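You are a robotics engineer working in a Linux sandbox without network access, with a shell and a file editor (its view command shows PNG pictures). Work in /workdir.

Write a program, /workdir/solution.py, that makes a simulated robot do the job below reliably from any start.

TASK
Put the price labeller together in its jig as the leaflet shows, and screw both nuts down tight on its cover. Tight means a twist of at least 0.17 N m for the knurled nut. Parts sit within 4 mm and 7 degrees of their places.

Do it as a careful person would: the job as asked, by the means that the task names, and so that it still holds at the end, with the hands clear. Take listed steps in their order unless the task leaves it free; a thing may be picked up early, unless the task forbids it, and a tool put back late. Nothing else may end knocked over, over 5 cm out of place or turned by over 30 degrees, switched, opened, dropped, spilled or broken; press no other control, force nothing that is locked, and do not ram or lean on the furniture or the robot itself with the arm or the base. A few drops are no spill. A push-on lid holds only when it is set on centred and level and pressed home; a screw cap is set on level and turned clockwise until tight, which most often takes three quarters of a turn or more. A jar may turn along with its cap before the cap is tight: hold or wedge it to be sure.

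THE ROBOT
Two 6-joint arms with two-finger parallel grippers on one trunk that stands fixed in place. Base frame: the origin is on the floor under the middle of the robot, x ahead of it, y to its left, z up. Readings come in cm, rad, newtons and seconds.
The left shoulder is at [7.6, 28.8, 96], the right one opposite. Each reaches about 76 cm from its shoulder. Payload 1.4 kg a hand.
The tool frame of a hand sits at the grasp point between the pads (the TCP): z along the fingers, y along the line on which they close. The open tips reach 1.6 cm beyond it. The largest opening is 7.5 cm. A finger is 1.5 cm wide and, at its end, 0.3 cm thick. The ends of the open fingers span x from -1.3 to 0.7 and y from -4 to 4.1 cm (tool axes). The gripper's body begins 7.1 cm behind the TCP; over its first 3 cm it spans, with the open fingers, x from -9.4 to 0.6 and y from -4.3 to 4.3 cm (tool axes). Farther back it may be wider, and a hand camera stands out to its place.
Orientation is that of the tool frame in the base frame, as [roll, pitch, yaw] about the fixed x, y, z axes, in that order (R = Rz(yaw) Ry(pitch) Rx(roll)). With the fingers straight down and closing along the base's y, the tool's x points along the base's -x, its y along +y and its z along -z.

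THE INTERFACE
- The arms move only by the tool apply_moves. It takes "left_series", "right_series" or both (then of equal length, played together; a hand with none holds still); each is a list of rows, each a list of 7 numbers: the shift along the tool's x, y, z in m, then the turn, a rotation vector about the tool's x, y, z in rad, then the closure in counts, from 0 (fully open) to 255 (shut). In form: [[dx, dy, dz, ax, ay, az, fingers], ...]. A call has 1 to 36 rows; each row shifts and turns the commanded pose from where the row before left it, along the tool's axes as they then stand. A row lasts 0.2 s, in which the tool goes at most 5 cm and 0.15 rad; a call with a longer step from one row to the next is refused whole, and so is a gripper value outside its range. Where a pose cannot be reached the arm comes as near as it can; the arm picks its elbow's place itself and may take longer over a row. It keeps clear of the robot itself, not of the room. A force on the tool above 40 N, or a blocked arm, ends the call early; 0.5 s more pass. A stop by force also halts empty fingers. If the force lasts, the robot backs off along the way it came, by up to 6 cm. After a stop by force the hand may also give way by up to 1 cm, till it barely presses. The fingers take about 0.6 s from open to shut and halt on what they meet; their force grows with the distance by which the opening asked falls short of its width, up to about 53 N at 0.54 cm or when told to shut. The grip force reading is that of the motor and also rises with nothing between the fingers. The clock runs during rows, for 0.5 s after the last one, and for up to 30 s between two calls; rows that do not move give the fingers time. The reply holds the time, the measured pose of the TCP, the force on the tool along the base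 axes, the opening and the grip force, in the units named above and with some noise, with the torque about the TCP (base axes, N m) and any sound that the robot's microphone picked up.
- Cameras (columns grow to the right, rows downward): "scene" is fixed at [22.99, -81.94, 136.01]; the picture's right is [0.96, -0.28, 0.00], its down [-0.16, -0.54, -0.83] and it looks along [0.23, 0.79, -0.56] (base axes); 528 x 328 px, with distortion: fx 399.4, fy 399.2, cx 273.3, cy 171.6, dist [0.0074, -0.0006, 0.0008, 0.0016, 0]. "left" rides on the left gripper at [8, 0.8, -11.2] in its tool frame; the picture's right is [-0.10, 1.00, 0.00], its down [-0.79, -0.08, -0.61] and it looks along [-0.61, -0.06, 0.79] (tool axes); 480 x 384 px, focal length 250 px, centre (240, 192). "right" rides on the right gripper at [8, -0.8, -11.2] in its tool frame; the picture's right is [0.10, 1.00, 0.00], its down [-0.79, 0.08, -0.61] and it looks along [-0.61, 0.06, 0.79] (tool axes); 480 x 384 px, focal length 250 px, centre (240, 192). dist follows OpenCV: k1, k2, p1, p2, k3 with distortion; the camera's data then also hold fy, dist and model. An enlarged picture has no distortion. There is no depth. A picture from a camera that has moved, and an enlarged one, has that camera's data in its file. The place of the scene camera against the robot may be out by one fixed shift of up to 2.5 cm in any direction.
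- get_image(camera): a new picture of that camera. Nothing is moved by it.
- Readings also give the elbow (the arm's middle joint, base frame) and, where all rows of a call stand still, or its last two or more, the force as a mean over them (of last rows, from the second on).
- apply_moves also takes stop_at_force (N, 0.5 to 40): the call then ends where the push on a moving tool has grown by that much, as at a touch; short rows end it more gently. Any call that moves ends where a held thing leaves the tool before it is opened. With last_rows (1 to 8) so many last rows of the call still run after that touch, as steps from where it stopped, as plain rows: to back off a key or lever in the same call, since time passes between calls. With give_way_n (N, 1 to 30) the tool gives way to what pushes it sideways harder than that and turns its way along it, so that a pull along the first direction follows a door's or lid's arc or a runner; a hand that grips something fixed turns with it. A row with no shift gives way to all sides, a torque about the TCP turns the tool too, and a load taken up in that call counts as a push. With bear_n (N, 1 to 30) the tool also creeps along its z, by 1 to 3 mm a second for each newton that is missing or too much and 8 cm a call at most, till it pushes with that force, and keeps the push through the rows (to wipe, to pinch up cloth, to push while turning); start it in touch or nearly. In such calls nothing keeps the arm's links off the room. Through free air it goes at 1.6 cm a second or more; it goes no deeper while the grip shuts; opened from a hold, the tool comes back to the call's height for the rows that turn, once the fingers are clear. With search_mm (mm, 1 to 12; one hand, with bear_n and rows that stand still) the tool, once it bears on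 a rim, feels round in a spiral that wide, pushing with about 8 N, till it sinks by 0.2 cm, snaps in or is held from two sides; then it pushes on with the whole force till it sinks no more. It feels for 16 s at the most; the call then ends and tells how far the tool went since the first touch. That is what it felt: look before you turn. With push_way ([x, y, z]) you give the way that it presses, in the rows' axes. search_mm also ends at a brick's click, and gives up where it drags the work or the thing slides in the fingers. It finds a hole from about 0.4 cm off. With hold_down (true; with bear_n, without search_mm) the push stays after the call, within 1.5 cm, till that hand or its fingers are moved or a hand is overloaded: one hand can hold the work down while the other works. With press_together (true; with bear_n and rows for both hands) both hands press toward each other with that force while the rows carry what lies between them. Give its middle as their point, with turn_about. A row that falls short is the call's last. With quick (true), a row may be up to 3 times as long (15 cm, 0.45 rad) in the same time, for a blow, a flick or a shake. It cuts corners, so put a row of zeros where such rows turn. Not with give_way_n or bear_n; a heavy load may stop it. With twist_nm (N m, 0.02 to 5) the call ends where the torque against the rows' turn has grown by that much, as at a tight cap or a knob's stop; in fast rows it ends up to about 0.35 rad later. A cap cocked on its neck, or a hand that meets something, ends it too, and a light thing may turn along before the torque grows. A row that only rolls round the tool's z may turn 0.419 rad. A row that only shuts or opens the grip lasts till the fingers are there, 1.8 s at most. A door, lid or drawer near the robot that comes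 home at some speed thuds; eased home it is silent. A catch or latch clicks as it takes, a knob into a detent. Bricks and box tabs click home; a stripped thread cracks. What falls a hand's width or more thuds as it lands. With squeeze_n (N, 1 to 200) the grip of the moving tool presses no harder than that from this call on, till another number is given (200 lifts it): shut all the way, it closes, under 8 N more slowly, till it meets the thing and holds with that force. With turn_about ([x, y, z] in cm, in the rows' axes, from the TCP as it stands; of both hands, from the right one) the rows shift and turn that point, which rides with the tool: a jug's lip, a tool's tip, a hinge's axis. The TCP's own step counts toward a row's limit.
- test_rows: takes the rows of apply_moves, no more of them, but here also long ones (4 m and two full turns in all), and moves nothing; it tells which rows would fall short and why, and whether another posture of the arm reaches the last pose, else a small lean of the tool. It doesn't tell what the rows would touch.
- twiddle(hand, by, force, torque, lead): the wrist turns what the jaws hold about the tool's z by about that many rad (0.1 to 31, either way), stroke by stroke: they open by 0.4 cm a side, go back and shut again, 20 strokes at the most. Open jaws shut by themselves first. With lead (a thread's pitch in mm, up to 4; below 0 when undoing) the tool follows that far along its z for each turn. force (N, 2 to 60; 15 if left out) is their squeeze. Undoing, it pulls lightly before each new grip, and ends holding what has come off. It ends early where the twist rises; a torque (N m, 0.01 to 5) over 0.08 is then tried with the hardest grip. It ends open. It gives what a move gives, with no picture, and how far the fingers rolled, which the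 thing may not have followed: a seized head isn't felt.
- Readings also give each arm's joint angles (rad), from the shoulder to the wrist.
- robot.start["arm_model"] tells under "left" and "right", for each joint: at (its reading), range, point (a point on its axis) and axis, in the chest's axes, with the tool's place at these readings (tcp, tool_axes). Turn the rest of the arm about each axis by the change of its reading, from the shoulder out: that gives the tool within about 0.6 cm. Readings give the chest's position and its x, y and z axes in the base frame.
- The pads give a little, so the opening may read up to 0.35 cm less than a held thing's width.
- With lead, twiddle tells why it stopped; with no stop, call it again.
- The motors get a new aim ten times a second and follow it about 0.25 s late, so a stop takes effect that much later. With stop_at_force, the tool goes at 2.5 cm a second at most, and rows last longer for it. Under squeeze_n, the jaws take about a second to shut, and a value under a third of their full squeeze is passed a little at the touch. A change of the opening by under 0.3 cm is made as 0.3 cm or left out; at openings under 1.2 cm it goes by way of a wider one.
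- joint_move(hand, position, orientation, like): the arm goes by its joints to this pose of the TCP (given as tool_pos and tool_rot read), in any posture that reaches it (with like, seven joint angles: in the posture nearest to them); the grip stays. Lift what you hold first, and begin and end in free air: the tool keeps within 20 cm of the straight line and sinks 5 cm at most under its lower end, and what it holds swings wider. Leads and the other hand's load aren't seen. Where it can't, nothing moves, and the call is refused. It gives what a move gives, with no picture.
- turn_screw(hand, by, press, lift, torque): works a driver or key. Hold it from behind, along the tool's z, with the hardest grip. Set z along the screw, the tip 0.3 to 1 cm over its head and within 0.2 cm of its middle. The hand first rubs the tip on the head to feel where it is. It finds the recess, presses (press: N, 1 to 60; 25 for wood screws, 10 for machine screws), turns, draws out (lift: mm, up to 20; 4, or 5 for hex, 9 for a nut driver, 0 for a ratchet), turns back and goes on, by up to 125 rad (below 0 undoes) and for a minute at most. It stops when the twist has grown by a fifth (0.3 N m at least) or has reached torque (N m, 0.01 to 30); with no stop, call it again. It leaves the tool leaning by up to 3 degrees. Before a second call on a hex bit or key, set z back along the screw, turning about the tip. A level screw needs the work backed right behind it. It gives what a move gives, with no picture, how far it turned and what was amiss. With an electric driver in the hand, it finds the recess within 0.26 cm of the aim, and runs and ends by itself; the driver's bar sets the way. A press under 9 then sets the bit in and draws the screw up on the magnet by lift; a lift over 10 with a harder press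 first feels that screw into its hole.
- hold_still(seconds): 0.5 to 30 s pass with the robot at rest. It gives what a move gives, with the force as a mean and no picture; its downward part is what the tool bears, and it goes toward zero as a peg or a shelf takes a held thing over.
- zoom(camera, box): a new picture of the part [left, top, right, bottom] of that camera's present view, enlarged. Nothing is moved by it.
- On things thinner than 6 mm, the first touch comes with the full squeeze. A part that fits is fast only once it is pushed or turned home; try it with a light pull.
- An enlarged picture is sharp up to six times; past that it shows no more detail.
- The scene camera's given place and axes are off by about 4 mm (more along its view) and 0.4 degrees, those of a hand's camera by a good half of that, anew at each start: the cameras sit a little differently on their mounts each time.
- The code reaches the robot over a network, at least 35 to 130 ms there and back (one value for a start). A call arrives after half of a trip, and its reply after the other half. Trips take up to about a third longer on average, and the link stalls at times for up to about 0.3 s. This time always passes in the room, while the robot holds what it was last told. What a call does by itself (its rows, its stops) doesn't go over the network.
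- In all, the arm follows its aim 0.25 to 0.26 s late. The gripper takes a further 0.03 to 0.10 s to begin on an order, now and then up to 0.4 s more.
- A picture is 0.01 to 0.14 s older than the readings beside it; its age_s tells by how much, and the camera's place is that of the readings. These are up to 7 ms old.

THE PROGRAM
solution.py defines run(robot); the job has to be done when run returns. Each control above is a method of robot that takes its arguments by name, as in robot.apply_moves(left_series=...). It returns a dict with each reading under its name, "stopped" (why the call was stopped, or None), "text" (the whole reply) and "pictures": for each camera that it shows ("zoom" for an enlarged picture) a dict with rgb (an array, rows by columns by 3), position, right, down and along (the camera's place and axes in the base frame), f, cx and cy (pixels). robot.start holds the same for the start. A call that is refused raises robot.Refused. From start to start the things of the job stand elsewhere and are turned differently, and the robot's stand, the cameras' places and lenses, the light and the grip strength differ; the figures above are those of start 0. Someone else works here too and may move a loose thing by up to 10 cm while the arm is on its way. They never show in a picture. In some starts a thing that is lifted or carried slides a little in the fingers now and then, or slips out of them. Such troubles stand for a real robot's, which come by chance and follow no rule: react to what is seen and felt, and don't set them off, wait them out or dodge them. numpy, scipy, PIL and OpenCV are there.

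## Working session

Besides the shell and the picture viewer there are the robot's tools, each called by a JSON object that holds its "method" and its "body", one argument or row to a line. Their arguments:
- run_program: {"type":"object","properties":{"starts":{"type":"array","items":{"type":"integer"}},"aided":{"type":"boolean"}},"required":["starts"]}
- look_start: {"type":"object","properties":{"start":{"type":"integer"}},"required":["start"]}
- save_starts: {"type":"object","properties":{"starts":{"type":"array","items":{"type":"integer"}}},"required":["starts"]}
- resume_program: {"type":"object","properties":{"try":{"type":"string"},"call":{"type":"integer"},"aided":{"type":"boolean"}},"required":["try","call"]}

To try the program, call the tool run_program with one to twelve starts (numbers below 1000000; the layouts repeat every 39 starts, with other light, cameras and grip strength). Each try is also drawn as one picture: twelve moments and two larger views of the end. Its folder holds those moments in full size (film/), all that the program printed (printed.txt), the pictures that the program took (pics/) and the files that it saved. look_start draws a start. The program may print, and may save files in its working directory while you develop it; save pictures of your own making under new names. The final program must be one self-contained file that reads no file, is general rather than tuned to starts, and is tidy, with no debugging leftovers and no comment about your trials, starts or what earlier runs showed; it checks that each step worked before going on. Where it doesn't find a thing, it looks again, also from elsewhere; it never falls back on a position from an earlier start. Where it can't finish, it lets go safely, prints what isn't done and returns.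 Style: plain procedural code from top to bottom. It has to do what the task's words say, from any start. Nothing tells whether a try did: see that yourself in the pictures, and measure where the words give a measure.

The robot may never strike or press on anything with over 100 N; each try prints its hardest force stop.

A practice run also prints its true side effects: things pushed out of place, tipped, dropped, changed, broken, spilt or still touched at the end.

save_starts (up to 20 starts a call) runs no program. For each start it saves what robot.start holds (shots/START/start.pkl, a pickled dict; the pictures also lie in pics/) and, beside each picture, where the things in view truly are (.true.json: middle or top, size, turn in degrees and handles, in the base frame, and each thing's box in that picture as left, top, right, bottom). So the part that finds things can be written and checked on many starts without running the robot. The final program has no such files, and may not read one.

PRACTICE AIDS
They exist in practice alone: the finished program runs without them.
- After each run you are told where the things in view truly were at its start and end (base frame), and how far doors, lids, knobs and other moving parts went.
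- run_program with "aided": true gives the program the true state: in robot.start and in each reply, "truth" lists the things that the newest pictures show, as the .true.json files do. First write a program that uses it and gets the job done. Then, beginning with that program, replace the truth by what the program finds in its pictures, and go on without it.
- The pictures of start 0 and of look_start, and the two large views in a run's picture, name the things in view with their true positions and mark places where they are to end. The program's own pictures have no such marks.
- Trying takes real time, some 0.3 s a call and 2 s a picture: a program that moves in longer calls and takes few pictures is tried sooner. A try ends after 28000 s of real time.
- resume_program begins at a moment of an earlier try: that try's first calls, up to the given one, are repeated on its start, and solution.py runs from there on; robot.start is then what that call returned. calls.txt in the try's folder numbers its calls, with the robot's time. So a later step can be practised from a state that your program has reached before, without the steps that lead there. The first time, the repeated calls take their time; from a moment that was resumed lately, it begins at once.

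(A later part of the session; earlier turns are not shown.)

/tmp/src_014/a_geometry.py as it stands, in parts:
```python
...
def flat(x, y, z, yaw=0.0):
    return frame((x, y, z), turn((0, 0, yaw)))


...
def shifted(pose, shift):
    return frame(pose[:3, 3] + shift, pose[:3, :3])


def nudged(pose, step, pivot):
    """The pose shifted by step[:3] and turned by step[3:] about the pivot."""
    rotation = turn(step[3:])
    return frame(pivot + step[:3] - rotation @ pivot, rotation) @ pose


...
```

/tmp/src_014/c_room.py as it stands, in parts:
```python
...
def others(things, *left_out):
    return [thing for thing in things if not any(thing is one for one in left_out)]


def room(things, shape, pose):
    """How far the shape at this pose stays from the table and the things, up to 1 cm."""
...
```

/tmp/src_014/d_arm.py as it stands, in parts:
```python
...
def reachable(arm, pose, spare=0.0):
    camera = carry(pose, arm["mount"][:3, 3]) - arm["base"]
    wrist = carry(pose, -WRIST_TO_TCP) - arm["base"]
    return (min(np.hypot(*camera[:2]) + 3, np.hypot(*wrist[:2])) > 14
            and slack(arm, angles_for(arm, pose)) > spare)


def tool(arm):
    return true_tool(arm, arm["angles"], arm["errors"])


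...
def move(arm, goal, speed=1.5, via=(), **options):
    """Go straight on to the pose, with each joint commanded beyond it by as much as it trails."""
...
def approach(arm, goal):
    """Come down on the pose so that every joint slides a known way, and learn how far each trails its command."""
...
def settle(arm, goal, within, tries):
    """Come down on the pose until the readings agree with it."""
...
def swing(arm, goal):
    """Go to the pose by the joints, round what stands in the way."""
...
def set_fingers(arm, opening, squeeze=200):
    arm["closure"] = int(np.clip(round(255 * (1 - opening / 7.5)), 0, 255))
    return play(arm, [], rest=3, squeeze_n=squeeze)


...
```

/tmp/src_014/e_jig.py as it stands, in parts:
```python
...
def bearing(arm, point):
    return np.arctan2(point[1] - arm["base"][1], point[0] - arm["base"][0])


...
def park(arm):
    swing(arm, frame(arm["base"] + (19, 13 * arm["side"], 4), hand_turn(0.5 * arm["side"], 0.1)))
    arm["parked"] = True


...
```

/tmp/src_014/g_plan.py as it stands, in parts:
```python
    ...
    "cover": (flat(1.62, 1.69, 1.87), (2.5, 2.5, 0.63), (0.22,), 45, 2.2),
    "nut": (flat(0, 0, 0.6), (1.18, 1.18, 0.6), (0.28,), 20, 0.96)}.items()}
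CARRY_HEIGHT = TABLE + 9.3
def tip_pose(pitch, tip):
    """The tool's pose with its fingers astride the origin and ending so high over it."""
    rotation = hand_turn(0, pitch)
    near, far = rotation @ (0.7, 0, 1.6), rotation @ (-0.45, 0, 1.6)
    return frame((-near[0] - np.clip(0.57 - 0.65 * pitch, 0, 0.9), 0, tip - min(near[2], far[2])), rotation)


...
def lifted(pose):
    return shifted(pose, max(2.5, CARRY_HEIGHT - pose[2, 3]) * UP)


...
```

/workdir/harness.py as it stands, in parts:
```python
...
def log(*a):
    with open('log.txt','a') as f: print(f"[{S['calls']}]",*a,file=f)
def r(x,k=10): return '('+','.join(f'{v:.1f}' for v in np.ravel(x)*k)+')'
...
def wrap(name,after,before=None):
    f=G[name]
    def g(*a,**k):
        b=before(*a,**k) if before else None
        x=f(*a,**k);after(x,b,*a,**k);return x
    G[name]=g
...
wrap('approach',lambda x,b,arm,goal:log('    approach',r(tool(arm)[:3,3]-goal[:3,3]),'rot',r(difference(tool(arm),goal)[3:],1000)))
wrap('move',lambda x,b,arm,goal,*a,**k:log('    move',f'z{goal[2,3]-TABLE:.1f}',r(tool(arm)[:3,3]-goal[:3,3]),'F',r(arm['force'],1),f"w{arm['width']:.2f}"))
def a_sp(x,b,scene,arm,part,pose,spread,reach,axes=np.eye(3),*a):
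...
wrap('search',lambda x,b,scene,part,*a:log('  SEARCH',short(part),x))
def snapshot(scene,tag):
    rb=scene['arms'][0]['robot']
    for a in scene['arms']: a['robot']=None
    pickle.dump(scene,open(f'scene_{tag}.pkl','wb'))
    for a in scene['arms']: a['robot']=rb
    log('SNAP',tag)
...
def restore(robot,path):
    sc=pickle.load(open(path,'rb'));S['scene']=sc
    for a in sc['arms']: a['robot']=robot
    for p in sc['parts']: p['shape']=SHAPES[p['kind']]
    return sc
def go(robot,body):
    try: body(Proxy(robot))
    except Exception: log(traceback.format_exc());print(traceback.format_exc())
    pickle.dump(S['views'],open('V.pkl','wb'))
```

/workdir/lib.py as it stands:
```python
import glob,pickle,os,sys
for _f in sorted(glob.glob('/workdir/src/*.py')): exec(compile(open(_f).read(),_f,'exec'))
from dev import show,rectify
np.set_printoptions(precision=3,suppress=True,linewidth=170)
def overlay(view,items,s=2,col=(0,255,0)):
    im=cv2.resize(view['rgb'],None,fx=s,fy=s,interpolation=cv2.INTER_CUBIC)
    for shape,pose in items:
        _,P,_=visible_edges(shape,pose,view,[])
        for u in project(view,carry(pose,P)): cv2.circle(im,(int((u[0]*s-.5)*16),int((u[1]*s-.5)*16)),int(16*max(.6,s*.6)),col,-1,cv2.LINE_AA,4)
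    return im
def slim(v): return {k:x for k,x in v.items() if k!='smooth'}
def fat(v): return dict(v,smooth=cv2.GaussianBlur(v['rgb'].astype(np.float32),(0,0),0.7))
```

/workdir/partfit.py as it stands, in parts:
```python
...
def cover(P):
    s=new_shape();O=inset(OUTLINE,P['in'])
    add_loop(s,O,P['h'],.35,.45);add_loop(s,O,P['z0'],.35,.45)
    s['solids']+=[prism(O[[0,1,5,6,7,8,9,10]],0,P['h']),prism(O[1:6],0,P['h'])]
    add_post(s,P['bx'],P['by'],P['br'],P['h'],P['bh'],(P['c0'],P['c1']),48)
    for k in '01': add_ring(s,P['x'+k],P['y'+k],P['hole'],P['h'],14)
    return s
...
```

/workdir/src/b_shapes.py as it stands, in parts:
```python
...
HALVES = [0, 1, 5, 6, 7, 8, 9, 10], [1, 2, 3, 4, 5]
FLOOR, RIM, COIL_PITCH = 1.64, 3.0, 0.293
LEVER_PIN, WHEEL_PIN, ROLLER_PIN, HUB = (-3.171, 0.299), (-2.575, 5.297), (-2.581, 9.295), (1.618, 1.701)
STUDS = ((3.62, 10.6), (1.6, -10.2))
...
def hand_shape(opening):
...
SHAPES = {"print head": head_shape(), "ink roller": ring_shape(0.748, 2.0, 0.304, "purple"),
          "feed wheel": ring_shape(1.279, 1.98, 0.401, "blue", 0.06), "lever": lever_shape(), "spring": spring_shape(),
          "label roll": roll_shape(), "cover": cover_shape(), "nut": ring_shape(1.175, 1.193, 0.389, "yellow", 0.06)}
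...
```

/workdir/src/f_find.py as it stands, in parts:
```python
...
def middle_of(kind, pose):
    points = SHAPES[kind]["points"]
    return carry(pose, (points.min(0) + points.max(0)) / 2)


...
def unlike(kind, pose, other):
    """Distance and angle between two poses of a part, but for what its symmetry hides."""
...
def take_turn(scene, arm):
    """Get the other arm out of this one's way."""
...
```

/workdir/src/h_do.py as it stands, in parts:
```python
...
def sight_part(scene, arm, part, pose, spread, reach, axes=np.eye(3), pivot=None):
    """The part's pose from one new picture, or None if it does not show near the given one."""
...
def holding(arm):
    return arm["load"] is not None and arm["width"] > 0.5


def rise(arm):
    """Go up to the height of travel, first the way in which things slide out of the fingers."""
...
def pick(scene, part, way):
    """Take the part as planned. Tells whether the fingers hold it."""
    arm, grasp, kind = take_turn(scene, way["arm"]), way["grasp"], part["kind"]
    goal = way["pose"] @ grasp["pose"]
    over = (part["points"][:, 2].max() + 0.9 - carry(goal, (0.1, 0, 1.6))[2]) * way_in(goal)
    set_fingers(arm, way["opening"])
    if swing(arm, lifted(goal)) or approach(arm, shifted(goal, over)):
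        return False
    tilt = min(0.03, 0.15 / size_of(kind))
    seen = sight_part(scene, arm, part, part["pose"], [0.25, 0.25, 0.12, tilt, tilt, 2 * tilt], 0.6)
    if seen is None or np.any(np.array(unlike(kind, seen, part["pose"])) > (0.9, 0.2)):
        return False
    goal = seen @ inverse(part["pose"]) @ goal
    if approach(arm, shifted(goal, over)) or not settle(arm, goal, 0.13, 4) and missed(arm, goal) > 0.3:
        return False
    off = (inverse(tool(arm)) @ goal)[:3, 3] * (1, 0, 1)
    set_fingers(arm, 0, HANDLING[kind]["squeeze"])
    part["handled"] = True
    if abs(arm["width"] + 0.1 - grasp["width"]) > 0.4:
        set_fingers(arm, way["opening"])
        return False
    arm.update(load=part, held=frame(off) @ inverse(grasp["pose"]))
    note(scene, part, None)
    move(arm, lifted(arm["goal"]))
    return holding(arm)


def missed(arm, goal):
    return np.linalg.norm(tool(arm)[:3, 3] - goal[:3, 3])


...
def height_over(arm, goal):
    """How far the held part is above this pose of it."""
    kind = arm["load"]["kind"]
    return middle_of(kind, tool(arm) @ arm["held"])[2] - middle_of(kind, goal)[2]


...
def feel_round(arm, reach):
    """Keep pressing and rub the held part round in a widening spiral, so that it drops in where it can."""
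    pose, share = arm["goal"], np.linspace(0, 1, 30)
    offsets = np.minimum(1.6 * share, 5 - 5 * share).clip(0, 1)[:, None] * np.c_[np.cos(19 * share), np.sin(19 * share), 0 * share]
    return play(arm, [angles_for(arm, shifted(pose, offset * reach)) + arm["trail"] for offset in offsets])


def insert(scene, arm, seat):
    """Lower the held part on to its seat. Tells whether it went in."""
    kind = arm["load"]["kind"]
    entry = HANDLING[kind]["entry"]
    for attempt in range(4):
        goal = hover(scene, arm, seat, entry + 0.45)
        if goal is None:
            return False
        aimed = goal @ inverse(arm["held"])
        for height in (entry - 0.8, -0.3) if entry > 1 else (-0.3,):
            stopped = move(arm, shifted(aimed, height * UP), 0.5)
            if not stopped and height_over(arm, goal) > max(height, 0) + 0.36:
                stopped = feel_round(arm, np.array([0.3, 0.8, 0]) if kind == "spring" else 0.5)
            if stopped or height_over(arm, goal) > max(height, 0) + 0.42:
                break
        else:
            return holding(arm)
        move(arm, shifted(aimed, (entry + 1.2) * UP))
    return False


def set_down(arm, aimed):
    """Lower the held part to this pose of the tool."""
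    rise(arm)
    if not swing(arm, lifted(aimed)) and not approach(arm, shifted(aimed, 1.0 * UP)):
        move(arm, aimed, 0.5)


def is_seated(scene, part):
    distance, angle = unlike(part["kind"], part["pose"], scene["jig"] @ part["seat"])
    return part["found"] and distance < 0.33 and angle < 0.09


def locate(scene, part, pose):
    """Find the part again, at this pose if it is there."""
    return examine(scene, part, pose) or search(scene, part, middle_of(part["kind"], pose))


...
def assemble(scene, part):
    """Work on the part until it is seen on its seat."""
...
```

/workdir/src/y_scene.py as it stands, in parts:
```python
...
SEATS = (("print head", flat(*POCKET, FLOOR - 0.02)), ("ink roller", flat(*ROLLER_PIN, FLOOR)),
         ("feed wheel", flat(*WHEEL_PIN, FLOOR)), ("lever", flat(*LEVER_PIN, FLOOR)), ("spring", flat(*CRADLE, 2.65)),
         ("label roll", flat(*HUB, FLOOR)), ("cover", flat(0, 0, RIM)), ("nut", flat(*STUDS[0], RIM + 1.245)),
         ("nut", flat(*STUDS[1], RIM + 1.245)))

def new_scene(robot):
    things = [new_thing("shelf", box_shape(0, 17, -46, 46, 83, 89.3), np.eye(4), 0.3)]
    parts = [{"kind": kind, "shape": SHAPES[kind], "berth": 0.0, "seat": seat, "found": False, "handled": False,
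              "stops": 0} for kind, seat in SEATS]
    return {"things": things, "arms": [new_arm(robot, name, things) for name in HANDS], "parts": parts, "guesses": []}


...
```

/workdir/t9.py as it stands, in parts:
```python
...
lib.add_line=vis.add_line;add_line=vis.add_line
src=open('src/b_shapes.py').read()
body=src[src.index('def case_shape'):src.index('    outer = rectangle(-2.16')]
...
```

```bash
cd /workdir; export OMP_NUM_THREADS=1 OPENBLAS_NUM_THREADS=1; python - <<'E'
def sub(f,a,b,n=1):
    s=open('src/'+f).read();assert s.count(a)>=1,(f,a);open('src/'+f,'w').write(s.replace(a,b) if n==0 else s.replace(a,b,n))
sub('b_shapes.py','FLOOR, RIM, COIL_PITCH = 1.64, 3.0, 0.293','FLOOR, RIM, COIL_PITCH = 1.64, 3.0, 0.293\nNUT_DOWN, THREAD_START, LEAD = 4.35, 5.0, 0.1')
sub('g_plan.py','(0.28,), 20, 0.96)','(0.28,), 20, 0.25)')
sub('y_scene.py','''("nut", flat(*STUDS[0], RIM + 1.245)),
         ("nut", flat(*STUDS[1], RIM + 1.245)))''','''("nut", flat(*STUDS[0], THREAD_START)),
         ("nut", flat(*STUDS[1], THREAD_START)))''')
sub('h_do.py','''            if not stopped and height_over(arm, goal) > max(height, 0) + 0.36:
                stopped = feel_round(arm, np.array([0.3, 0.8, 0]) if kind == "spring" else 0.5)
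''','''            if not stopped and (height_over(arm, goal) > max(height, 0) + 0.36 or kind in ("spring", "nut")):
                stopped = feel_round(arm, np.array([0.3, 0.7, 0]) if kind == "spring" else 0.5)
''')
sub('h_do.py','''        else:
            return holding(arm)
        move(arm, shifted(aimed, (entry + 1.2) * UP))''','''        else:
            if kind == "nut":
                start_nut(scene, arm, goal[:3, 3])
            return holding(arm)
        move(arm, shifted(aimed, (entry + 1.2) * UP))''')
sub('h_do.py','''    distance, angle = unlike(part["kind"], part["pose"], scene["jig"] @ part["seat"])
    return part["found"] and distance < 0.33 and angle < 0.09
''','''    if not part["found"]:
        return False
    kind, seat = part["kind"], scene["jig"] @ part["seat"]
    off = middle_of(kind, part["pose"]) - middle_of(kind, seat)
    return np.hypot(np.hypot(*off[:2]), max(off[2], 0)) < 0.3 and off[2] > -1 and unlike(kind, part["pose"], seat)[1] < 0.09
''')
sub('h_do.py','''def set_down(arm, aimed):''','''def rolled(pose, centre, angle):
    """The pose turned clockwise about the upright line through the centre."""
    return nudged(pose, np.r_[0, 0, 0, -angle * UP], centre)


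def stroke(arm, start, centre, first, last, **options):
    """Swing the hand about the upright line through the centre, between two clockwise angles from the start."""
    *via, goal = [rolled(start, centre, angle) for angle in np.linspace(first, last, 2 + int(abs(last - first) / 0.2))[1:]]
    return move(arm, goal, 2.0, via, **options)


def start_nut(scene, arm, centre):
    """Give the nut as much of a first turn as the hand has room for."""
    start, angle = shifted(arm["goal"], 0.1 * UP), 0.0
    while angle < 1.5:
        pose = rolled(start, centre, angle + 0.1)
        if not reachable(arm, pose, 0.06) or room(scene["things"], hand_shape(3.2), shifted(pose, 0.2 * UP)) < 0.15:
            break
        angle += 0.1
    stroke(arm, start, centre, 0, angle)


def set_down(arm, aimed):''')
E
cat > src/i_nuts.py <<'E'

# ---------------------------------------------------------------- screwing the nuts down

NUT_OPENING, TIGHT = 3.6, 0.33


def nut_height(nut):
    """How far the nut still is from the cover."""
    return nut["pose"][2, 3] - TABLE - NUT_DOWN


def plan_strokes(scene, nut):
    """The arm, its first pose and the angle for the longest strokes on the nut; None if no hand has room there."""
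    centre, things = np.r_[nut["pose"][:2, 3], TABLE + NUT_DOWN], others(scene["things"], nut)
    best = (0.0, None)
    for arm in scene["arms"]:
        for pitch in np.radians(np.arange(10, 55, 5)):
            poses = [flat(*centre, bearing(arm, centre) + yaw) @ tip_pose(pitch, 0.38) for yaw in np.linspace(1.2, -1.2, 25)]
            free, count = ndimage.label([reachable(arm, pose, 0.1) and reachable(arm, shifted(pose, 4 * UP), 0.05)
                                         and room(things, hand_shape(NUT_OPENING), pose) > 0.2 for pose in poses])
            for run in [np.flatnonzero(free == label + 1) for label in range(count)]:
                span = 0.1 * (len(run) - 1)
                if span > 0.55 and span + 2 - 1.5 * pitch > best[0]:
                    best = (span + 2 - 1.5 * pitch, (arm, poses[run[0]], span))
    return best[1]


def straddle(scene, arm, nut, start, span):
    """Bring the open fingers round the nut, halfway through a stroke. Gives the stroke's first pose and its centre."""
    centre = nut["pose"][:3, 3]
    start = shifted(start, max(0.0, nut_height(nut)) * UP)
    goal = rolled(start, centre, span / 2)
    set_fingers(take_turn(scene, arm), NUT_OPENING)
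    if swing(arm, lifted(goal)) or approach(arm, shifted(goal, 1.7 * UP)):
        return None
    seen = sight_part(scene, arm, nut, nut["pose"], [0.2, 0.2, 0.1, 0.005, 0.005, 0.005], 0.45)
    if seen is None:
        return None
    shift = seen[:3, 3] - centre
    if approach(arm, shifted(goal, shift + 1.7 * UP)):
        return None
    settle(arm, shifted(goal, shift), 0.1, 4)
    return (shifted(start, shift), centre + shift) if missed(arm, arm["goal"]) < 0.25 and arm["in_step"] else None


def grip_nut(arm, squeeze):
    set_fingers(arm, 0, squeeze)
    return abs(arm["width"] - 2.28) < 0.25


def run_down(arm, start, centre, span, height):
    """Turn the nut stroke by stroke until the twist rises, following it down."""
    at = span / 2
    for count in range(int(2 * np.pi * (height / LEAD + 2) / span)):
        pose = shifted(start, -min(height, count * span * LEAD / (2 * np.pi)) * UP)
        stopped = count > 0 and stroke(arm, pose, centre, at, 0)
        stopped = stopped or not grip_nut(arm, 30) or stroke(arm, pose, centre, 0 if count else at, span, twist_nm=0.1)
        set_fingers(arm, NUT_OPENING)
        at = span
        if stopped:
            return


def pull_tight(arm, start, centre, span):
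    """Turn the nut on in small steps with the hardest grip. Tells whether it bore a twist well over the one asked."""
    angles = np.arange(max(0.0, span / 2 - 0.5), min(span, span / 2 + 0.5), 0.07)
    at, friction, twists = span / 2, [], [0.0]
    for angle in (angles[0], *angles[2::3], angles[0]):
        if stroke(arm, start, centre, at, angle):
            return False
        friction += [arm["torque"][2]] if angle > at else []
        at = angle
    for before, angle in zip(angles, angles[1:]) if grip_nut(arm, 200) else ():
        if stroke(arm, start, centre, before, angle) or arm["width"] < 2:
            break
        twists.append(arm["torque"][2] - np.mean(friction))
        if np.mean(twists[-2:]) > TIGHT:
            stroke(arm, start, centre, angle, angle - 0.1)
            break
    set_fingers(arm, NUT_OPENING)
    return np.mean(twists[-2:]) > TIGHT


def tighten(scene, nut):
    """Screw the nut down. Tells whether it took the twist and is seen on the cover."""
    for _ in range(6):
        way = plan_strokes(scene, nut) if assemble(scene, nut) else None
        if way is None:
            return False
        arm, start, span = way
        stance, tight = straddle(scene, arm, nut, start, span), False
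        if stance is not None and nut_height(nut) < 0.25 and nut["run down"]:
            tight = nut["run down"] = pull_tight(arm, *stance, span)
        elif stance is not None:
            run_down(arm, *stance, span, max(0.0, nut_height(nut)))
            nut["run down"] = True
        rise(arm)
        if locate(scene, nut, flat(*nut["pose"][:2, 3], TABLE + NUT_DOWN)) and tight and nut_height(nut) < 0.25:
            return True
    return False
E
sed -i 's/"stops": 0} for kind/"stops": 0, "run down": False} for kind/' src/y_scene.py
python - <<'E'
s=open('/workdir/harness.py').read()
s=s.replace("def snapshot(","""def nut_truth(): return [(x['centre'],x['yaw'],x['tilt']) for x in S['truth'] or [] if 'nut' in x['name']]
wrap('stroke',lambda x,b,arm,start,centre,first,last,**k:log('    stroke',f'{first:.2f}>{last:.2f} tq {arm["torque"][2]:.2f}',r(tool(arm)[:3,3]-arm['goal'][:3,3]),f"w{arm['width']:.2f}",x or ''))
wrap('plan_strokes',lambda x,b,*a:log('STROKES',x and (x[0]['name'],f'pitch {np.degrees(-np.arcsin(x[1][2,0])):.0f} span {x[2]:.1f}'),nut_truth()))
wrap('pull_tight',lambda x,b,*a:log('  PULL',x))
wrap('tighten',lambda x,b,*a:log('TIGHT' if x else 'NOT TIGHT',nut_truth()))
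def snapshot(""")
s=s.replace("wrap('move',lambda x,b,arm,goal,*a,**k:log(","wrap('move',lambda x,b,arm,goal,*a,**k:len(a)>1 or log(")
s=s.replace("    for p in sc['parts']: p['shape']=SHAPES[p['kind']]\n","    for p,(k,seat) in zip(sc['parts'],SEATS): p['shape']=SHAPES[k];p['seat']=seat;p.setdefault('run down',False)\n")
open('/workdir/harness.py','w').write(s)
E
cat > solution.py <<'E'
import sys; sys.path.insert(0,'/workdir')
from harness import *
def body(robot):
    sc=restore(robot,'/workdir/runs/014_start3/scene_7.pkl')
    for p in sc['parts'][7:]:
        if not lib.tighten(sc,p): print('failed');break
    for a in sc['arms']: lib.park(a)
def run(robot): go(robot,body)
E
python -c "import harness"
```

```text
(no output)
```

{"method": "resume_program", "body": {
  "try": "014_start3",
  "call": 383,
  "aided": true
}}

```text
start 3: the program ran to its end; ended at 1212 s after 293 calls; force stops 0; side effects: none; picture: runs/018_start3/film.png
truly, at the start (base frame, cm): label roll middle [38.6, 16.1, 75.9], turned 85.0 degrees; feed wheel middle [69.0, 29.5, 75.0], turned -59.0 degrees; ink roller middle [43.9, 19.3, 75.8], turned 87.0 degrees; print head middle [50.8, 22.9, 75.9], turned -167.0 degrees; return spring middle [35.4, 28.8, 75.4], turned 59.0 degrees; squeeze lever middle [29.3, 30.8, 75.0], turned 100.0 degrees; labeller cover middle [47.7, -36.7, 76.1], turned 180.0 degrees; knurled nut middle [49.5, -20.7, 74.6], turned 2.0 degrees; knurled nut middle [41.3, -23.8, 75.2], turned -64.0 degrees; labeller parts board middle [48.5, 26.0, 75.2], turned -90.0 degrees; labeller jig middle [51.0, -4.0, 75.2], turned -90.0 degrees; labeller case middle [51.2, -3.9, 77.3], turned -90.0 degrees; cover board middle [47.6, -34.5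, 74.8], turned -93.0 degrees
truly, at the end (base frame, cm): squeeze lever middle [47.5, -8.8, 76.7], turned -89.0 degrees; labeller cover middle [51.2, -3.8, 78.4], turned -89.0 degrees; knurled nut middle [54.5, 6.6, 79.0], turned -151.0 degrees; knurled nut middle [41.3, -23.8, 75.2], turned -64.0 degrees; cover board middle [47.6, -34.5, 74.8], turned -93.0 degrees; labeller parts board middle [48.5, 26.0, 75.2], turned -90.0 degrees; bleach ticket middle [53.6, 57.2, 77.1], turned -90.0 degrees; cistern block box middle [61.0, -53.5, 78.1], turned -86.0 degrees; toilet cleaner ticket middle [58.4, 57.2, 77.1], turned -90.0 degrees; bathroom cleaner ticket middle [53.6, 66.8, 77.1], turned -90.0 degrees; ticket board middle [56.0, 62.0, 75.0], turned -90.0 degrees
failed
```

```bash
cd /workdir; cat runs/018_start3/log.txt | grep -v "approach\|   jig\|  move" | cut -c1-170; cat runs/018_start3/printed.txt
```

```text
[0] PLAN nut right cost 1.2 pitch 35 open 3.6 seat q (0.2,0.6,2.1,-0.2,0.0,0.0) (0.6,1.1,1.0,0.5,0.0,0.0)
[4]    sight nut 0.98 (0.6,0.3,0.1) deg(0.1,0.4,-0.0)
[8]   pick nut True w 2.30/2.36
[9]    sight nut 0.97 (-1.5,0.0,-0.4) deg(0.0,-0.1,-0.0)
[12]    sight nut 1.00 (-0.2,0.0,0.2) deg(0.0,-0.1,-0.0)
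[15]    sight nut 1.00 (-0.1,0.0,0.1) deg(0.0,-0.1,-0.0)
[19]     feel (1.5,2.8,5.8)
[20]     stroke 0.00>0.70 tq 0.05 (1.1,0.8,4.5) w2.30 
[20]   insert True
[30]   identify nut 0.00 (4.0,11.0,6.2) y-95 T6
[36]   identify nut 0.96 (17.3,11.2,0.6) y89 T1
[36]   SEARCH nut True
[36] PLAN nut left cost 2.4 pitch 49 open 3.1 seat q (-0.4,1.2,1.0,0.1,0.0,0.0) (-0.4,0.7,1.8,-0.2,-0.0,0.0)
[40]    sight nut 0.98 (-0.6,-2.4,-1.2) deg(0.1,-0.4,-0.0)
[47]   pick nut True w 2.27/2.36
[48]    sight nut 0.99 (0.2,0.0,0.4) deg(0.0,0.1,-0.0)
[51]    sight nut 1.00 (-0.2,0.0,0.3) deg(-0.1,0.1,0.1)
[54]    sight nut 1.00 (0.0,0.0,-0.0) deg(0.0,0.0,-0.0)
[58]     feel (-1.7,0.3,0.3)
[59]     stroke 0.00>1.30 tq 0.02 (-0.4,2.0,1.0) w2.23 
[59]   insert True
[68]   identify nut 0.98 (3.6,10.5,4.8) y-36 T0
[68] DONE nut (-0.5,-0.8,-8.2) t=740
[68] SNAP 8
[68] STROKES ('left', 'pitch 25 span 2.4') [([54.5, 6.7, 79.0], 113.0, 180), ([41.3, -23.8, 75.2], -64.0, 42)]
[72]    sight nut 0.99 (0.6,0.8,0.2) deg(-0.0,0.0,-0.0)
[77]     stroke 1.20>2.40 tq 0.00 (-0.9,0.5,-0.9) w2.23 
[79]     stroke 2.40>0.00 tq -0.03 (-1.0,-0.2,1.5) w3.64 
[81]     stroke 0.00>2.40 tq 0.01 (-0.5,-0.6,1.4) w2.20 
[83]     stroke 2.40>0.00 tq -0.04 (-1.7,-0.2,1.2) w3.60 
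[85]     stroke 0.00>2.40 tq 0.04 (-1.1,0.6,1.2) w2.23 
[87]     stroke 2.40>0.00 tq -0.02 (-0.6,-0.3,-0.2) w3.64 
[89]     stroke 0.00>2.40 tq 0.04 (-1.0,-0.6,0.5) w2.27 
[91]     stroke 2.40>0.00 tq 0.00 (-0.9,-0.0,-0.0) w3.56 
[93]     stroke 0.00>2.40 tq -0.04 (-1.6,-0.5,-0.5) w2.30 
[102]   identify nut 0.98 (3.5,10.6,4.8) y-7 T1
[102] DONE nut (-0.7,-0.1,-8.2) t=834
[102] SNAP 8
[102] STROKES ('left', 'pitch 25 span 2.4') [([54.5, 6.7, 79.0], -149.0, 180), ([41.3, -23.8, 75.2], -64.0, 42)]
[106]    sight nut 0.99 (0.6,1.0,0.2) deg(0.0,0.0,0.0)
[112]     stroke 1.20>0.70 tq -0.04 (0.4,-0.8,0.3) w3.60 
[113]     stroke 0.70>0.84 tq 0.02 (0.5,0.8,-1.5) w3.60 
[114]     stroke 0.84>1.05 tq 0.03 (-0.5,0.1,-2.4) w3.60 
[115]     stroke 1.05>1.26 tq 0.02 (-0.9,0.3,-1.8) w3.60 
[116]     stroke 1.26>1.47 tq 0.03 (0.9,0.1,0.2) w3.60 
[117]     stroke 1.47>1.68 tq 0.04 (0.3,0.2,0.2) w3.60 
[118]     stroke 1.68>0.70 tq -0.02 (0.8,-0.1,0.5) w3.60 
[120]     stroke 0.70>0.77 tq 0.03 (1.8,-0.6,1.0) w2.23 
[121]     stroke 0.77>0.84 tq 0.04 (1.5,0.1,0.7) w2.23 
[122]     stroke 0.84>0.91 tq 0.05 (1.6,-0.3,1.2) w2.23 
[123]     stroke 0.91>0.98 tq 0.03 (1.5,-0.2,0.9) w2.23 
[124]     stroke 0.98>1.05 tq 0.07 (1.7,-0.1,0.7) w2.23 
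[125]     stroke 1.05>1.12 tq 0.04 (1.5,-0.6,1.0) w2.23 
[126]     stroke 1.12>1.19 tq 0.04 (0.9,-1.1,0.5) w2.23 
[127]     stroke 1.19>1.26 tq 0.03 (1.2,-0.5,1.6) w2.23 
[128]     stroke 1.26>1.33 tq 0.04 (1.3,-0.6,1.5) w2.23 
[129]     stroke 1.33>1.40 tq 0.01 (1.0,-0.7,1.1) w2.23 
[130]     stroke 1.40>1.47 tq -0.02 (1.8,-0.6,0.2) w2.23 
[131]     stroke 1.47>1.54 tq 0.05 (0.9,-0.9,0.9) w2.23 
[132]     stroke 1.54>1.61 tq 0.05 (1.0,-0.9,0.4) w2.23 
[133]     stroke 1.61>1.68 tq 0.01 (0.8,-0.9,0.5) w2.23 
[134]   PULL False
[142]   identify nut 0.96 (3.5,10.6,4.9) y74 T0
[142] DONE nut (-1.1,0.5,-7.2) t=894
[142] SNAP 8
[142] STROKES ('left', 'pitch 25 span 2.4') [([54.5, 6.7, 79.0], 155.0, 180), ([41.3, -23.8, 75.2], -64.0, 42)]
[146]    sight nut 0.98 (0.2,1.4,-0.0) deg(0.0,0.0,0.0)
[151]     stroke 1.20>2.40 tq 0.02 (-0.0,0.9,2.0) w2.20 
[153]     stroke 2.40>0.00 tq 0.00 (-1.4,-0.3,2.3) w3.60 
[155]     stroke 0.00>2.40 tq -0.01 (0.3,-1.1,2.7) w2.20 
[157]     stroke 2.40>0.00 tq -0.04 (-0.9,0.8,1.5) w3.60 
[159]     stroke 0.00>2.40 tq -0.02 (-0.4,-2.5,2.4) w2.23 
[161]     stroke 2.40>0.00 tq 0.01 (-0.4,1.2,2.1) w3.56 
[163]     stroke 0.00>2.40 tq 0.03 (-0.1,-2.1,2.7) w2.30 
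[165]     stroke 2.40>0.00 tq -0.01 (-1.3,1.7,1.4) w3.60 
[167]     stroke 0.00>2.40 tq 0.03 (0.0,-2.5,1.7) w2.30 
[176]   identify nut 0.98 (3.5,10.6,4.8) y9 T0
[176] DONE nut (-1.0,0.2,-7.8) t=988
[176] SNAP 8
[176] STROKES ('left', 'pitch 25 span 2.4') [([54.5, 6.7, 79.0], -110.0, 180), ([41.3, -23.8, 75.2], -64.0, 42)]
[180]    sight nut 0.99 (0.7,1.3,0.3) deg(0.0,0.0,0.0)
[185]     stroke 1.20>0.70 tq -0.02 (0.2,0.4,2.8) w3.60 
[186]     stroke 0.70>0.84 tq -0.01 (-1.1,0.7,-1.2) w3.60 
[187]     stroke 0.84>1.05 tq 0.04 (-0.4,0.5,-0.2) w3.60 
[188]     stroke 1.05>1.26 tq 0.01 (-1.8,0.9,-0.4) w3.60 
[189]     stroke 1.26>1.47 tq 0.03 (1.6,1.7,1.0) w3.60 
[190]     stroke 1.47>1.68 tq 0.03 (0.5,0.4,0.4) w3.60 
[191]     stroke 1.68>0.70 tq -0.03 (-0.9,1.7,0.5) w3.60 
[193]     stroke 0.70>0.77 tq 0.07 (0.8,-0.7,1.5) w2.20 
[194]     stroke 0.77>0.84 tq 0.00 (0.6,-0.9,1.3) w2.20 
[195]     stroke 0.84>0.91 tq 0.04 (0.7,-0.5,1.0) w2.20 
[196]     stroke 0.91>0.98 tq 0.02 (0.6,-0.6,1.0) w2.20 
[197]     stroke 0.98>1.05 tq 0.02 (1.0,-0.4,1.4) w2.20 
[198]     stroke 1.05>1.12 tq 0.04 (0.9,-0.4,1.0) w2.20 
[199]     stroke 1.12>1.19 tq 0.03 (0.8,-0.6,1.0) w2.20 
[200]     stroke 1.19>1.26 tq 0.05 (0.8,-0.5,1.1) w2.20 
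[201]     stroke 1.26>1.33 tq -0.01 (0.7,-0.7,1.5) w2.20 
[202]     stroke 1.33>1.40 tq 0.03 (0.9,-0.9,0.7) w2.20 
[203]     stroke 1.40>1.47 tq -0.01 (0.5,-1.1,0.7) w2.20 
[204]     stroke 1.47>1.54 tq 0.03 (0.7,-1.0,0.7) w2.20 
[205]     stroke 1.54>1.61 tq -0.01 (0.4,-1.6,1.8) w2.20 
[206]     stroke 1.61>1.68 tq 0.03 (0.6,-1.1,1.3) w2.20 
[207]   PULL False
[215]   identify nut 0.98 (3.5,10.6,4.8) y-22 T1
[215] DONE nut (-0.7,-0.2,-8.4) t=1046
[215] SNAP 8
[215] STROKES ('left', 'pitch 25 span 2.4') [([54.5, 6.7, 79.0], -162.0, 180), ([41.3, -23.8, 75.2], -64.0, 42)]
[219]    sight nut 0.99 (0.2,-0.2,0.3) deg(0.0,0.0,-0.0)
[226]     stroke 1.20>2.40 tq 0.02 (-0.5,1.4,-0.7) w2.23 
[228]     stroke 2.40>0.00 tq -0.06 (-1.6,0.2,0.2) w3.56 
[230]     stroke 0.00>2.40 tq 0.02 (-0.9,1.6,-0.4) w2.23 
[232]     stroke 2.40>0.00 tq -0.02 (-2.3,1.4,0.8) w3.64 
[234]     stroke 0.00>2.40 tq 0.03 (-0.7,0.6,0.7) w2.23 
[236]     stroke 2.40>0.00 tq -0.03 (-2.3,-0.8,1.2) w3.64 
[238]     stroke 0.00>2.40 tq 0.02 (-0.5,2.0,0.9) w2.20 
[240]     stroke 2.40>0.00 tq 0.00 (-3.4,-1.0,1.8) w3.60 
[242]     stroke 0.00>2.40 tq -0.01 (-1.5,1.1,1.8) w2.20 
[251]   identify nut 0.98 (3.5,10.5,4.8) y1 T0
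[251] DONE nut (-1.0,-0.7,-7.9) t=1146
[251] SNAP 8
[251] STROKES ('left', 'pitch 25 span 2.4') [([54.5, 6.6, 79.0], -92.0, 180), ([41.3, -23.8, 75.2], -64.0, 42)]
[255]    sight nut 0.99 (0.4,0.9,0.2) deg(0.0,0.0,0.0)
[261]     stroke 1.20>0.70 tq -0.02 (0.7,-0.8,1.0) w3.60 
[262]     stroke 0.70>0.84 tq 0.00 (-0.9,-1.1,-2.5) w3.60 
[263]     stroke 0.84>1.05 tq 0.00 (-0.1,-0.2,-1.4) w3.60 
[264]     stroke 1.05>1.26 tq 0.05 (-1.8,0.2,-1.9) w3.60 
[265]     stroke 1.26>1.47 tq 0.05 (0.4,0.4,1.1) w3.60 
[266]     stroke 1.47>1.68 tq 0.04 (0.1,-0.8,1.0) w3.60 
[267]     stroke 1.68>0.70 tq 0.00 (1.0,-0.5,0.2) w3.60 
[269]     stroke 0.70>0.77 tq 0.04 (1.9,-0.2,0.6) w2.23 
[270]     stroke 0.77>0.84 tq 0.08 (2.0,0.2,0.6) w2.23 
[271]     stroke 0.84>0.91 tq 0.02 (1.6,-0.5,0.8) w2.23 
[272]     stroke 0.91>0.98 tq 0.02 (1.4,-0.6,1.0) w2.23 
[273]     stroke 0.98>1.05 tq 0.08 (1.6,-0.1,0.3) w2.23 
[274]     stroke 1.05>1.12 tq 0.04 (1.4,-0.5,1.3) w2.23 
[275]     stroke 1.12>1.19 tq 0.01 (1.3,-0.7,0.9) w2.23 
[276]     stroke 1.19>1.26 tq 0.00 (1.0,-0.5,0.7) w2.23 
[277]     stroke 1.26>1.33 tq 0.02 (1.2,-1.0,0.4) w2.23 
[278]     stroke 1.33>1.40 tq 0.02 (1.5,-1.1,0.5) w2.23 
[279]     stroke 1.40>1.47 tq -0.05 (0.8,-2.0,0.8) w2.23 
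[280]     stroke 1.47>1.54 tq 0.03 (0.9,-0.7,0.5) w2.23 
[281]     stroke 1.54>1.61 tq 0.01 (0.6,-0.7,0.4) w2.23 
[282]     stroke 1.61>1.68 tq 0.00 (0.8,-1.2,0.3) w2.23 
[283]   PULL False
[291]   identify nut 0.98 (3.5,10.5,4.8) y39 T0
[291] NOT TIGHT [([54.5, 6.6, 79.0], -151.0, 180), ([41.3, -23.8, 75.2], -64.0, 42)]
failed
```

```bash
cd /workdir && wc -l src/*.py && cat solution.py && cat harness.py
```

```text
  195 src/a_geometry.py
  206 src/b_shapes.py
  154 src/c_fit.py
   38 src/c_room.py
  306 src/d_arm.py
  120 src/e_jig.py
  478 src/f_find.py
  226 src/g_plan.py
  214 src/h_do.py
  100 src/i_nuts.py
   40 src/y_scene.py
 2077 total
import sys; sys.path.insert(0,'/workdir')
from harness import *
def body(robot):
    sc=restore(robot,'/workdir/runs/014_start3/scene_7.pkl')
    for p in sc['parts'][7:]:
        if not lib.tighten(sc,p): print('failed');break
    for a in sc['arms']: lib.park(a)
def run(robot): go(robot,body)
"""dev wrapper: logs what the program does (log.txt), keeps the views (V.pkl), and the scene at checkpoints"""
import lib,os,pickle,time,traceback,numpy as np
from lib import *
G=vars(lib);S={'calls':0,'views':[],'scene':None,'truth':None,'t':0}
def log(*a):
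    with open('log.txt','a') as f: print(f"[{S['calls']}]",*a,file=f)
def r(x,k=10): return '('+','.join(f'{v:.1f}' for v in np.ravel(x)*k)+')'
class Proxy:
    def __init__(s,rb): s.rb=rb;s.start=rb.start;s.Refused=rb.Refused
    def __getattr__(s,n):
        def call(**k):
            x=getattr(s.rb,n)(**k);S['calls']+=1;S['last']=x;S['t']=x.get('time_s',S['t'])
            if x.get('truth'): S['truth']=x['truth']
            if x.get('stopped'): log('STOPPED',n,x['stopped'])
            if 'ound' in x['text'] or 'heard' in x['text']: log('TEXT',[l for l in x['text'].split('\n') if 'ound' in l or 'heard' in l])
            return x
        return call
def wrap(name,after,before=None):
    f=G[name]
    def g(*a,**k):
        b=before(*a,**k) if before else None
        x=f(*a,**k);after(x,b,*a,**k);return x
    G[name]=g
def short(p): return p['kind'].split()[-1]
def injig(kind,pose):
    q=inverse(S['scene']['jig'])@pose;return f"{r(middle_of(kind,q),1)} y{np.degrees(heading(q)):.0f} T{np.degrees(lean(q)):.0f}"
def a_look(v,b,arm,*a,**k): S['views'].append(dict(call=S['calls'],view={k:x for k,x in v.items() if k in('rgb','pose','f','centre','blockers')},tool=tool(arm),hand=arm['name'],width=arm['width'],truth=S['truth'],fits=[]))
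wrap('look',a_look)
def a_fp(x,b,kind,pose,views,*a,**k):
    S['score']=x[1]
    if len(views)==1 and S['views'] and views[0]['rgb'] is S['views'][-1]['view']['rgb']: S['views'][-1]['fits']=[(kind,x[0],x[1],pose)]
wrap('fit_part',a_fp)
wrap('fit_shape',lambda x,b,*a,**k:S.update(fs=x[1:]))
wrap('identify',lambda x,b,kind,*a,**k:log('  identify',kind,f'{x[0]:.2f}',injig(kind,x[1]) if x[1] is not None else ''))
def a_plan(x,b,scene,part):
    if x is None: return log('PLAN',short(part),'none')
    T=x['pose']@x['grasp']['pose'];U=x['goal']@x['grasp']['pose']
    log('PLAN',short(part),x['arm']['name'],f"cost {x['cost']:.1f} pitch {np.degrees(-np.arcsin(T[2,0])):.0f} open {x['opening']:.1f}",'seat' if x['seats'] else 'via '+injig(part['kind'],x['goal']),'q',r(angles_for(x['arm'],T),1),r(angles_for(x['arm'],U),1))
wrap('plan',a_plan)
wrap('approach',lambda x,b,arm,goal:log('    approach',r(tool(arm)[:3,3]-goal[:3,3]),'rot',r(difference(tool(arm),goal)[3:],1000)))
wrap('move',lambda x,b,arm,goal,*a,**k:len(a)>1 or log('    move',f'z{goal[2,3]-TABLE:.1f}',r(tool(arm)[:3,3]-goal[:3,3]),'F',r(arm['force'],1),f"w{arm['width']:.2f}"))
def a_sp(x,b,scene,arm,part,pose,spread,reach,axes=np.eye(3),*a):
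    k=part['kind']
    log('   sight',short(part),f"{S['score']:.2f}",'NONE' if x is None else r(axes.T@(middle_of(k,x)-middle_of(k,pose)))+' deg'+r(axes.T@difference(x,pose)[3:],57.3))
wrap('sight_part',a_sp)
def a_sj(x,b,scene,arm,*a):
    p=tool(arm)[:3,3];log('   jig',f"{S['fs'][0]:.2f} n{S['fs'][1]}",r(carry(x@inverse(scene['jig']),p)-p),'mrad'+r(difference(x,scene['jig'])[3:],1000))
    S['views'][-1]['fits']=[('case',x,S['fs'][0],scene['jig'])]
wrap('sight_jig',a_sj)
wrap('pick',lambda x,b,scene,part,way:log('  pick',short(part),x,f"w {way['arm']['width']:.2f}/{way['grasp']['width']:.2f}"))
wrap('feel_round',lambda x,b,arm,*a:log('    feel',r(tool(arm)[:3,3]-arm['goal'][:3,3])))
wrap('insert',lambda x,b,*a:log('  insert',x))
wrap('search',lambda x,b,scene,part,*a:log('  SEARCH',short(part),x))
def nut_truth(): return [(x['centre'],x['yaw'],x['tilt']) for x in S['truth'] or [] if 'nut' in x['name']]
wrap('stroke',lambda x,b,arm,start,centre,first,last,**k:log('    stroke',f'{first:.2f}>{last:.2f} tq {arm["torque"][2]:.2f}',r(tool(arm)[:3,3]-arm['goal'][:3,3]),f"w{arm['width']:.2f}",x or ''))
wrap('plan_strokes',lambda x,b,*a:log('STROKES',x and (x[0]['name'],f'pitch {np.degrees(-np.arcsin(x[1][2,0])):.0f} span {x[2]:.1f}'),nut_truth()))
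wrap('pull_tight',lambda x,b,*a:log('  PULL',x))
wrap('tighten',lambda x,b,*a:log('TIGHT' if x else 'NOT TIGHT',nut_truth()))
def snapshot(scene,tag):
    rb=scene['arms'][0]['robot']
    for a in scene['arms']: a['robot']=None
    pickle.dump(scene,open(f'scene_{tag}.pkl','wb'))
    for a in scene['arms']: a['robot']=rb
    log('SNAP',tag)
def a_as(x,b,scene,part):
    log('DONE' if x else 'FAILED',short(part),r(middle_of(part['kind'],part['pose'])-middle_of(part['kind'],scene['jig']@part['seat'])) if 'pose' in part else '',f"t={S['t']:.0f}");snapshot(scene,[p is part for p in scene['parts']].index(True)+1)
wrap('assemble',a_as)
wrap('new_scene',lambda x,*a:S.update(scene=x))
wrap('survey',lambda x,b,scene:snapshot(scene,0))
def restore(robot,path):
    sc=pickle.load(open(path,'rb'));S['scene']=sc
    for a in sc['arms']: a['robot']=robot
    for p,(k,seat) in zip(sc['parts'],SEATS): p['shape']=SHAPES[k];p['seat']=seat;p.setdefault('run down',False)
    return sc
def go(robot,body):
    try: body(Proxy(robot))
    except Exception: log(traceback.format_exc());print(traceback.format_exc())
    pickle.dump(S['views'],open('V.pkl','wb'))
```

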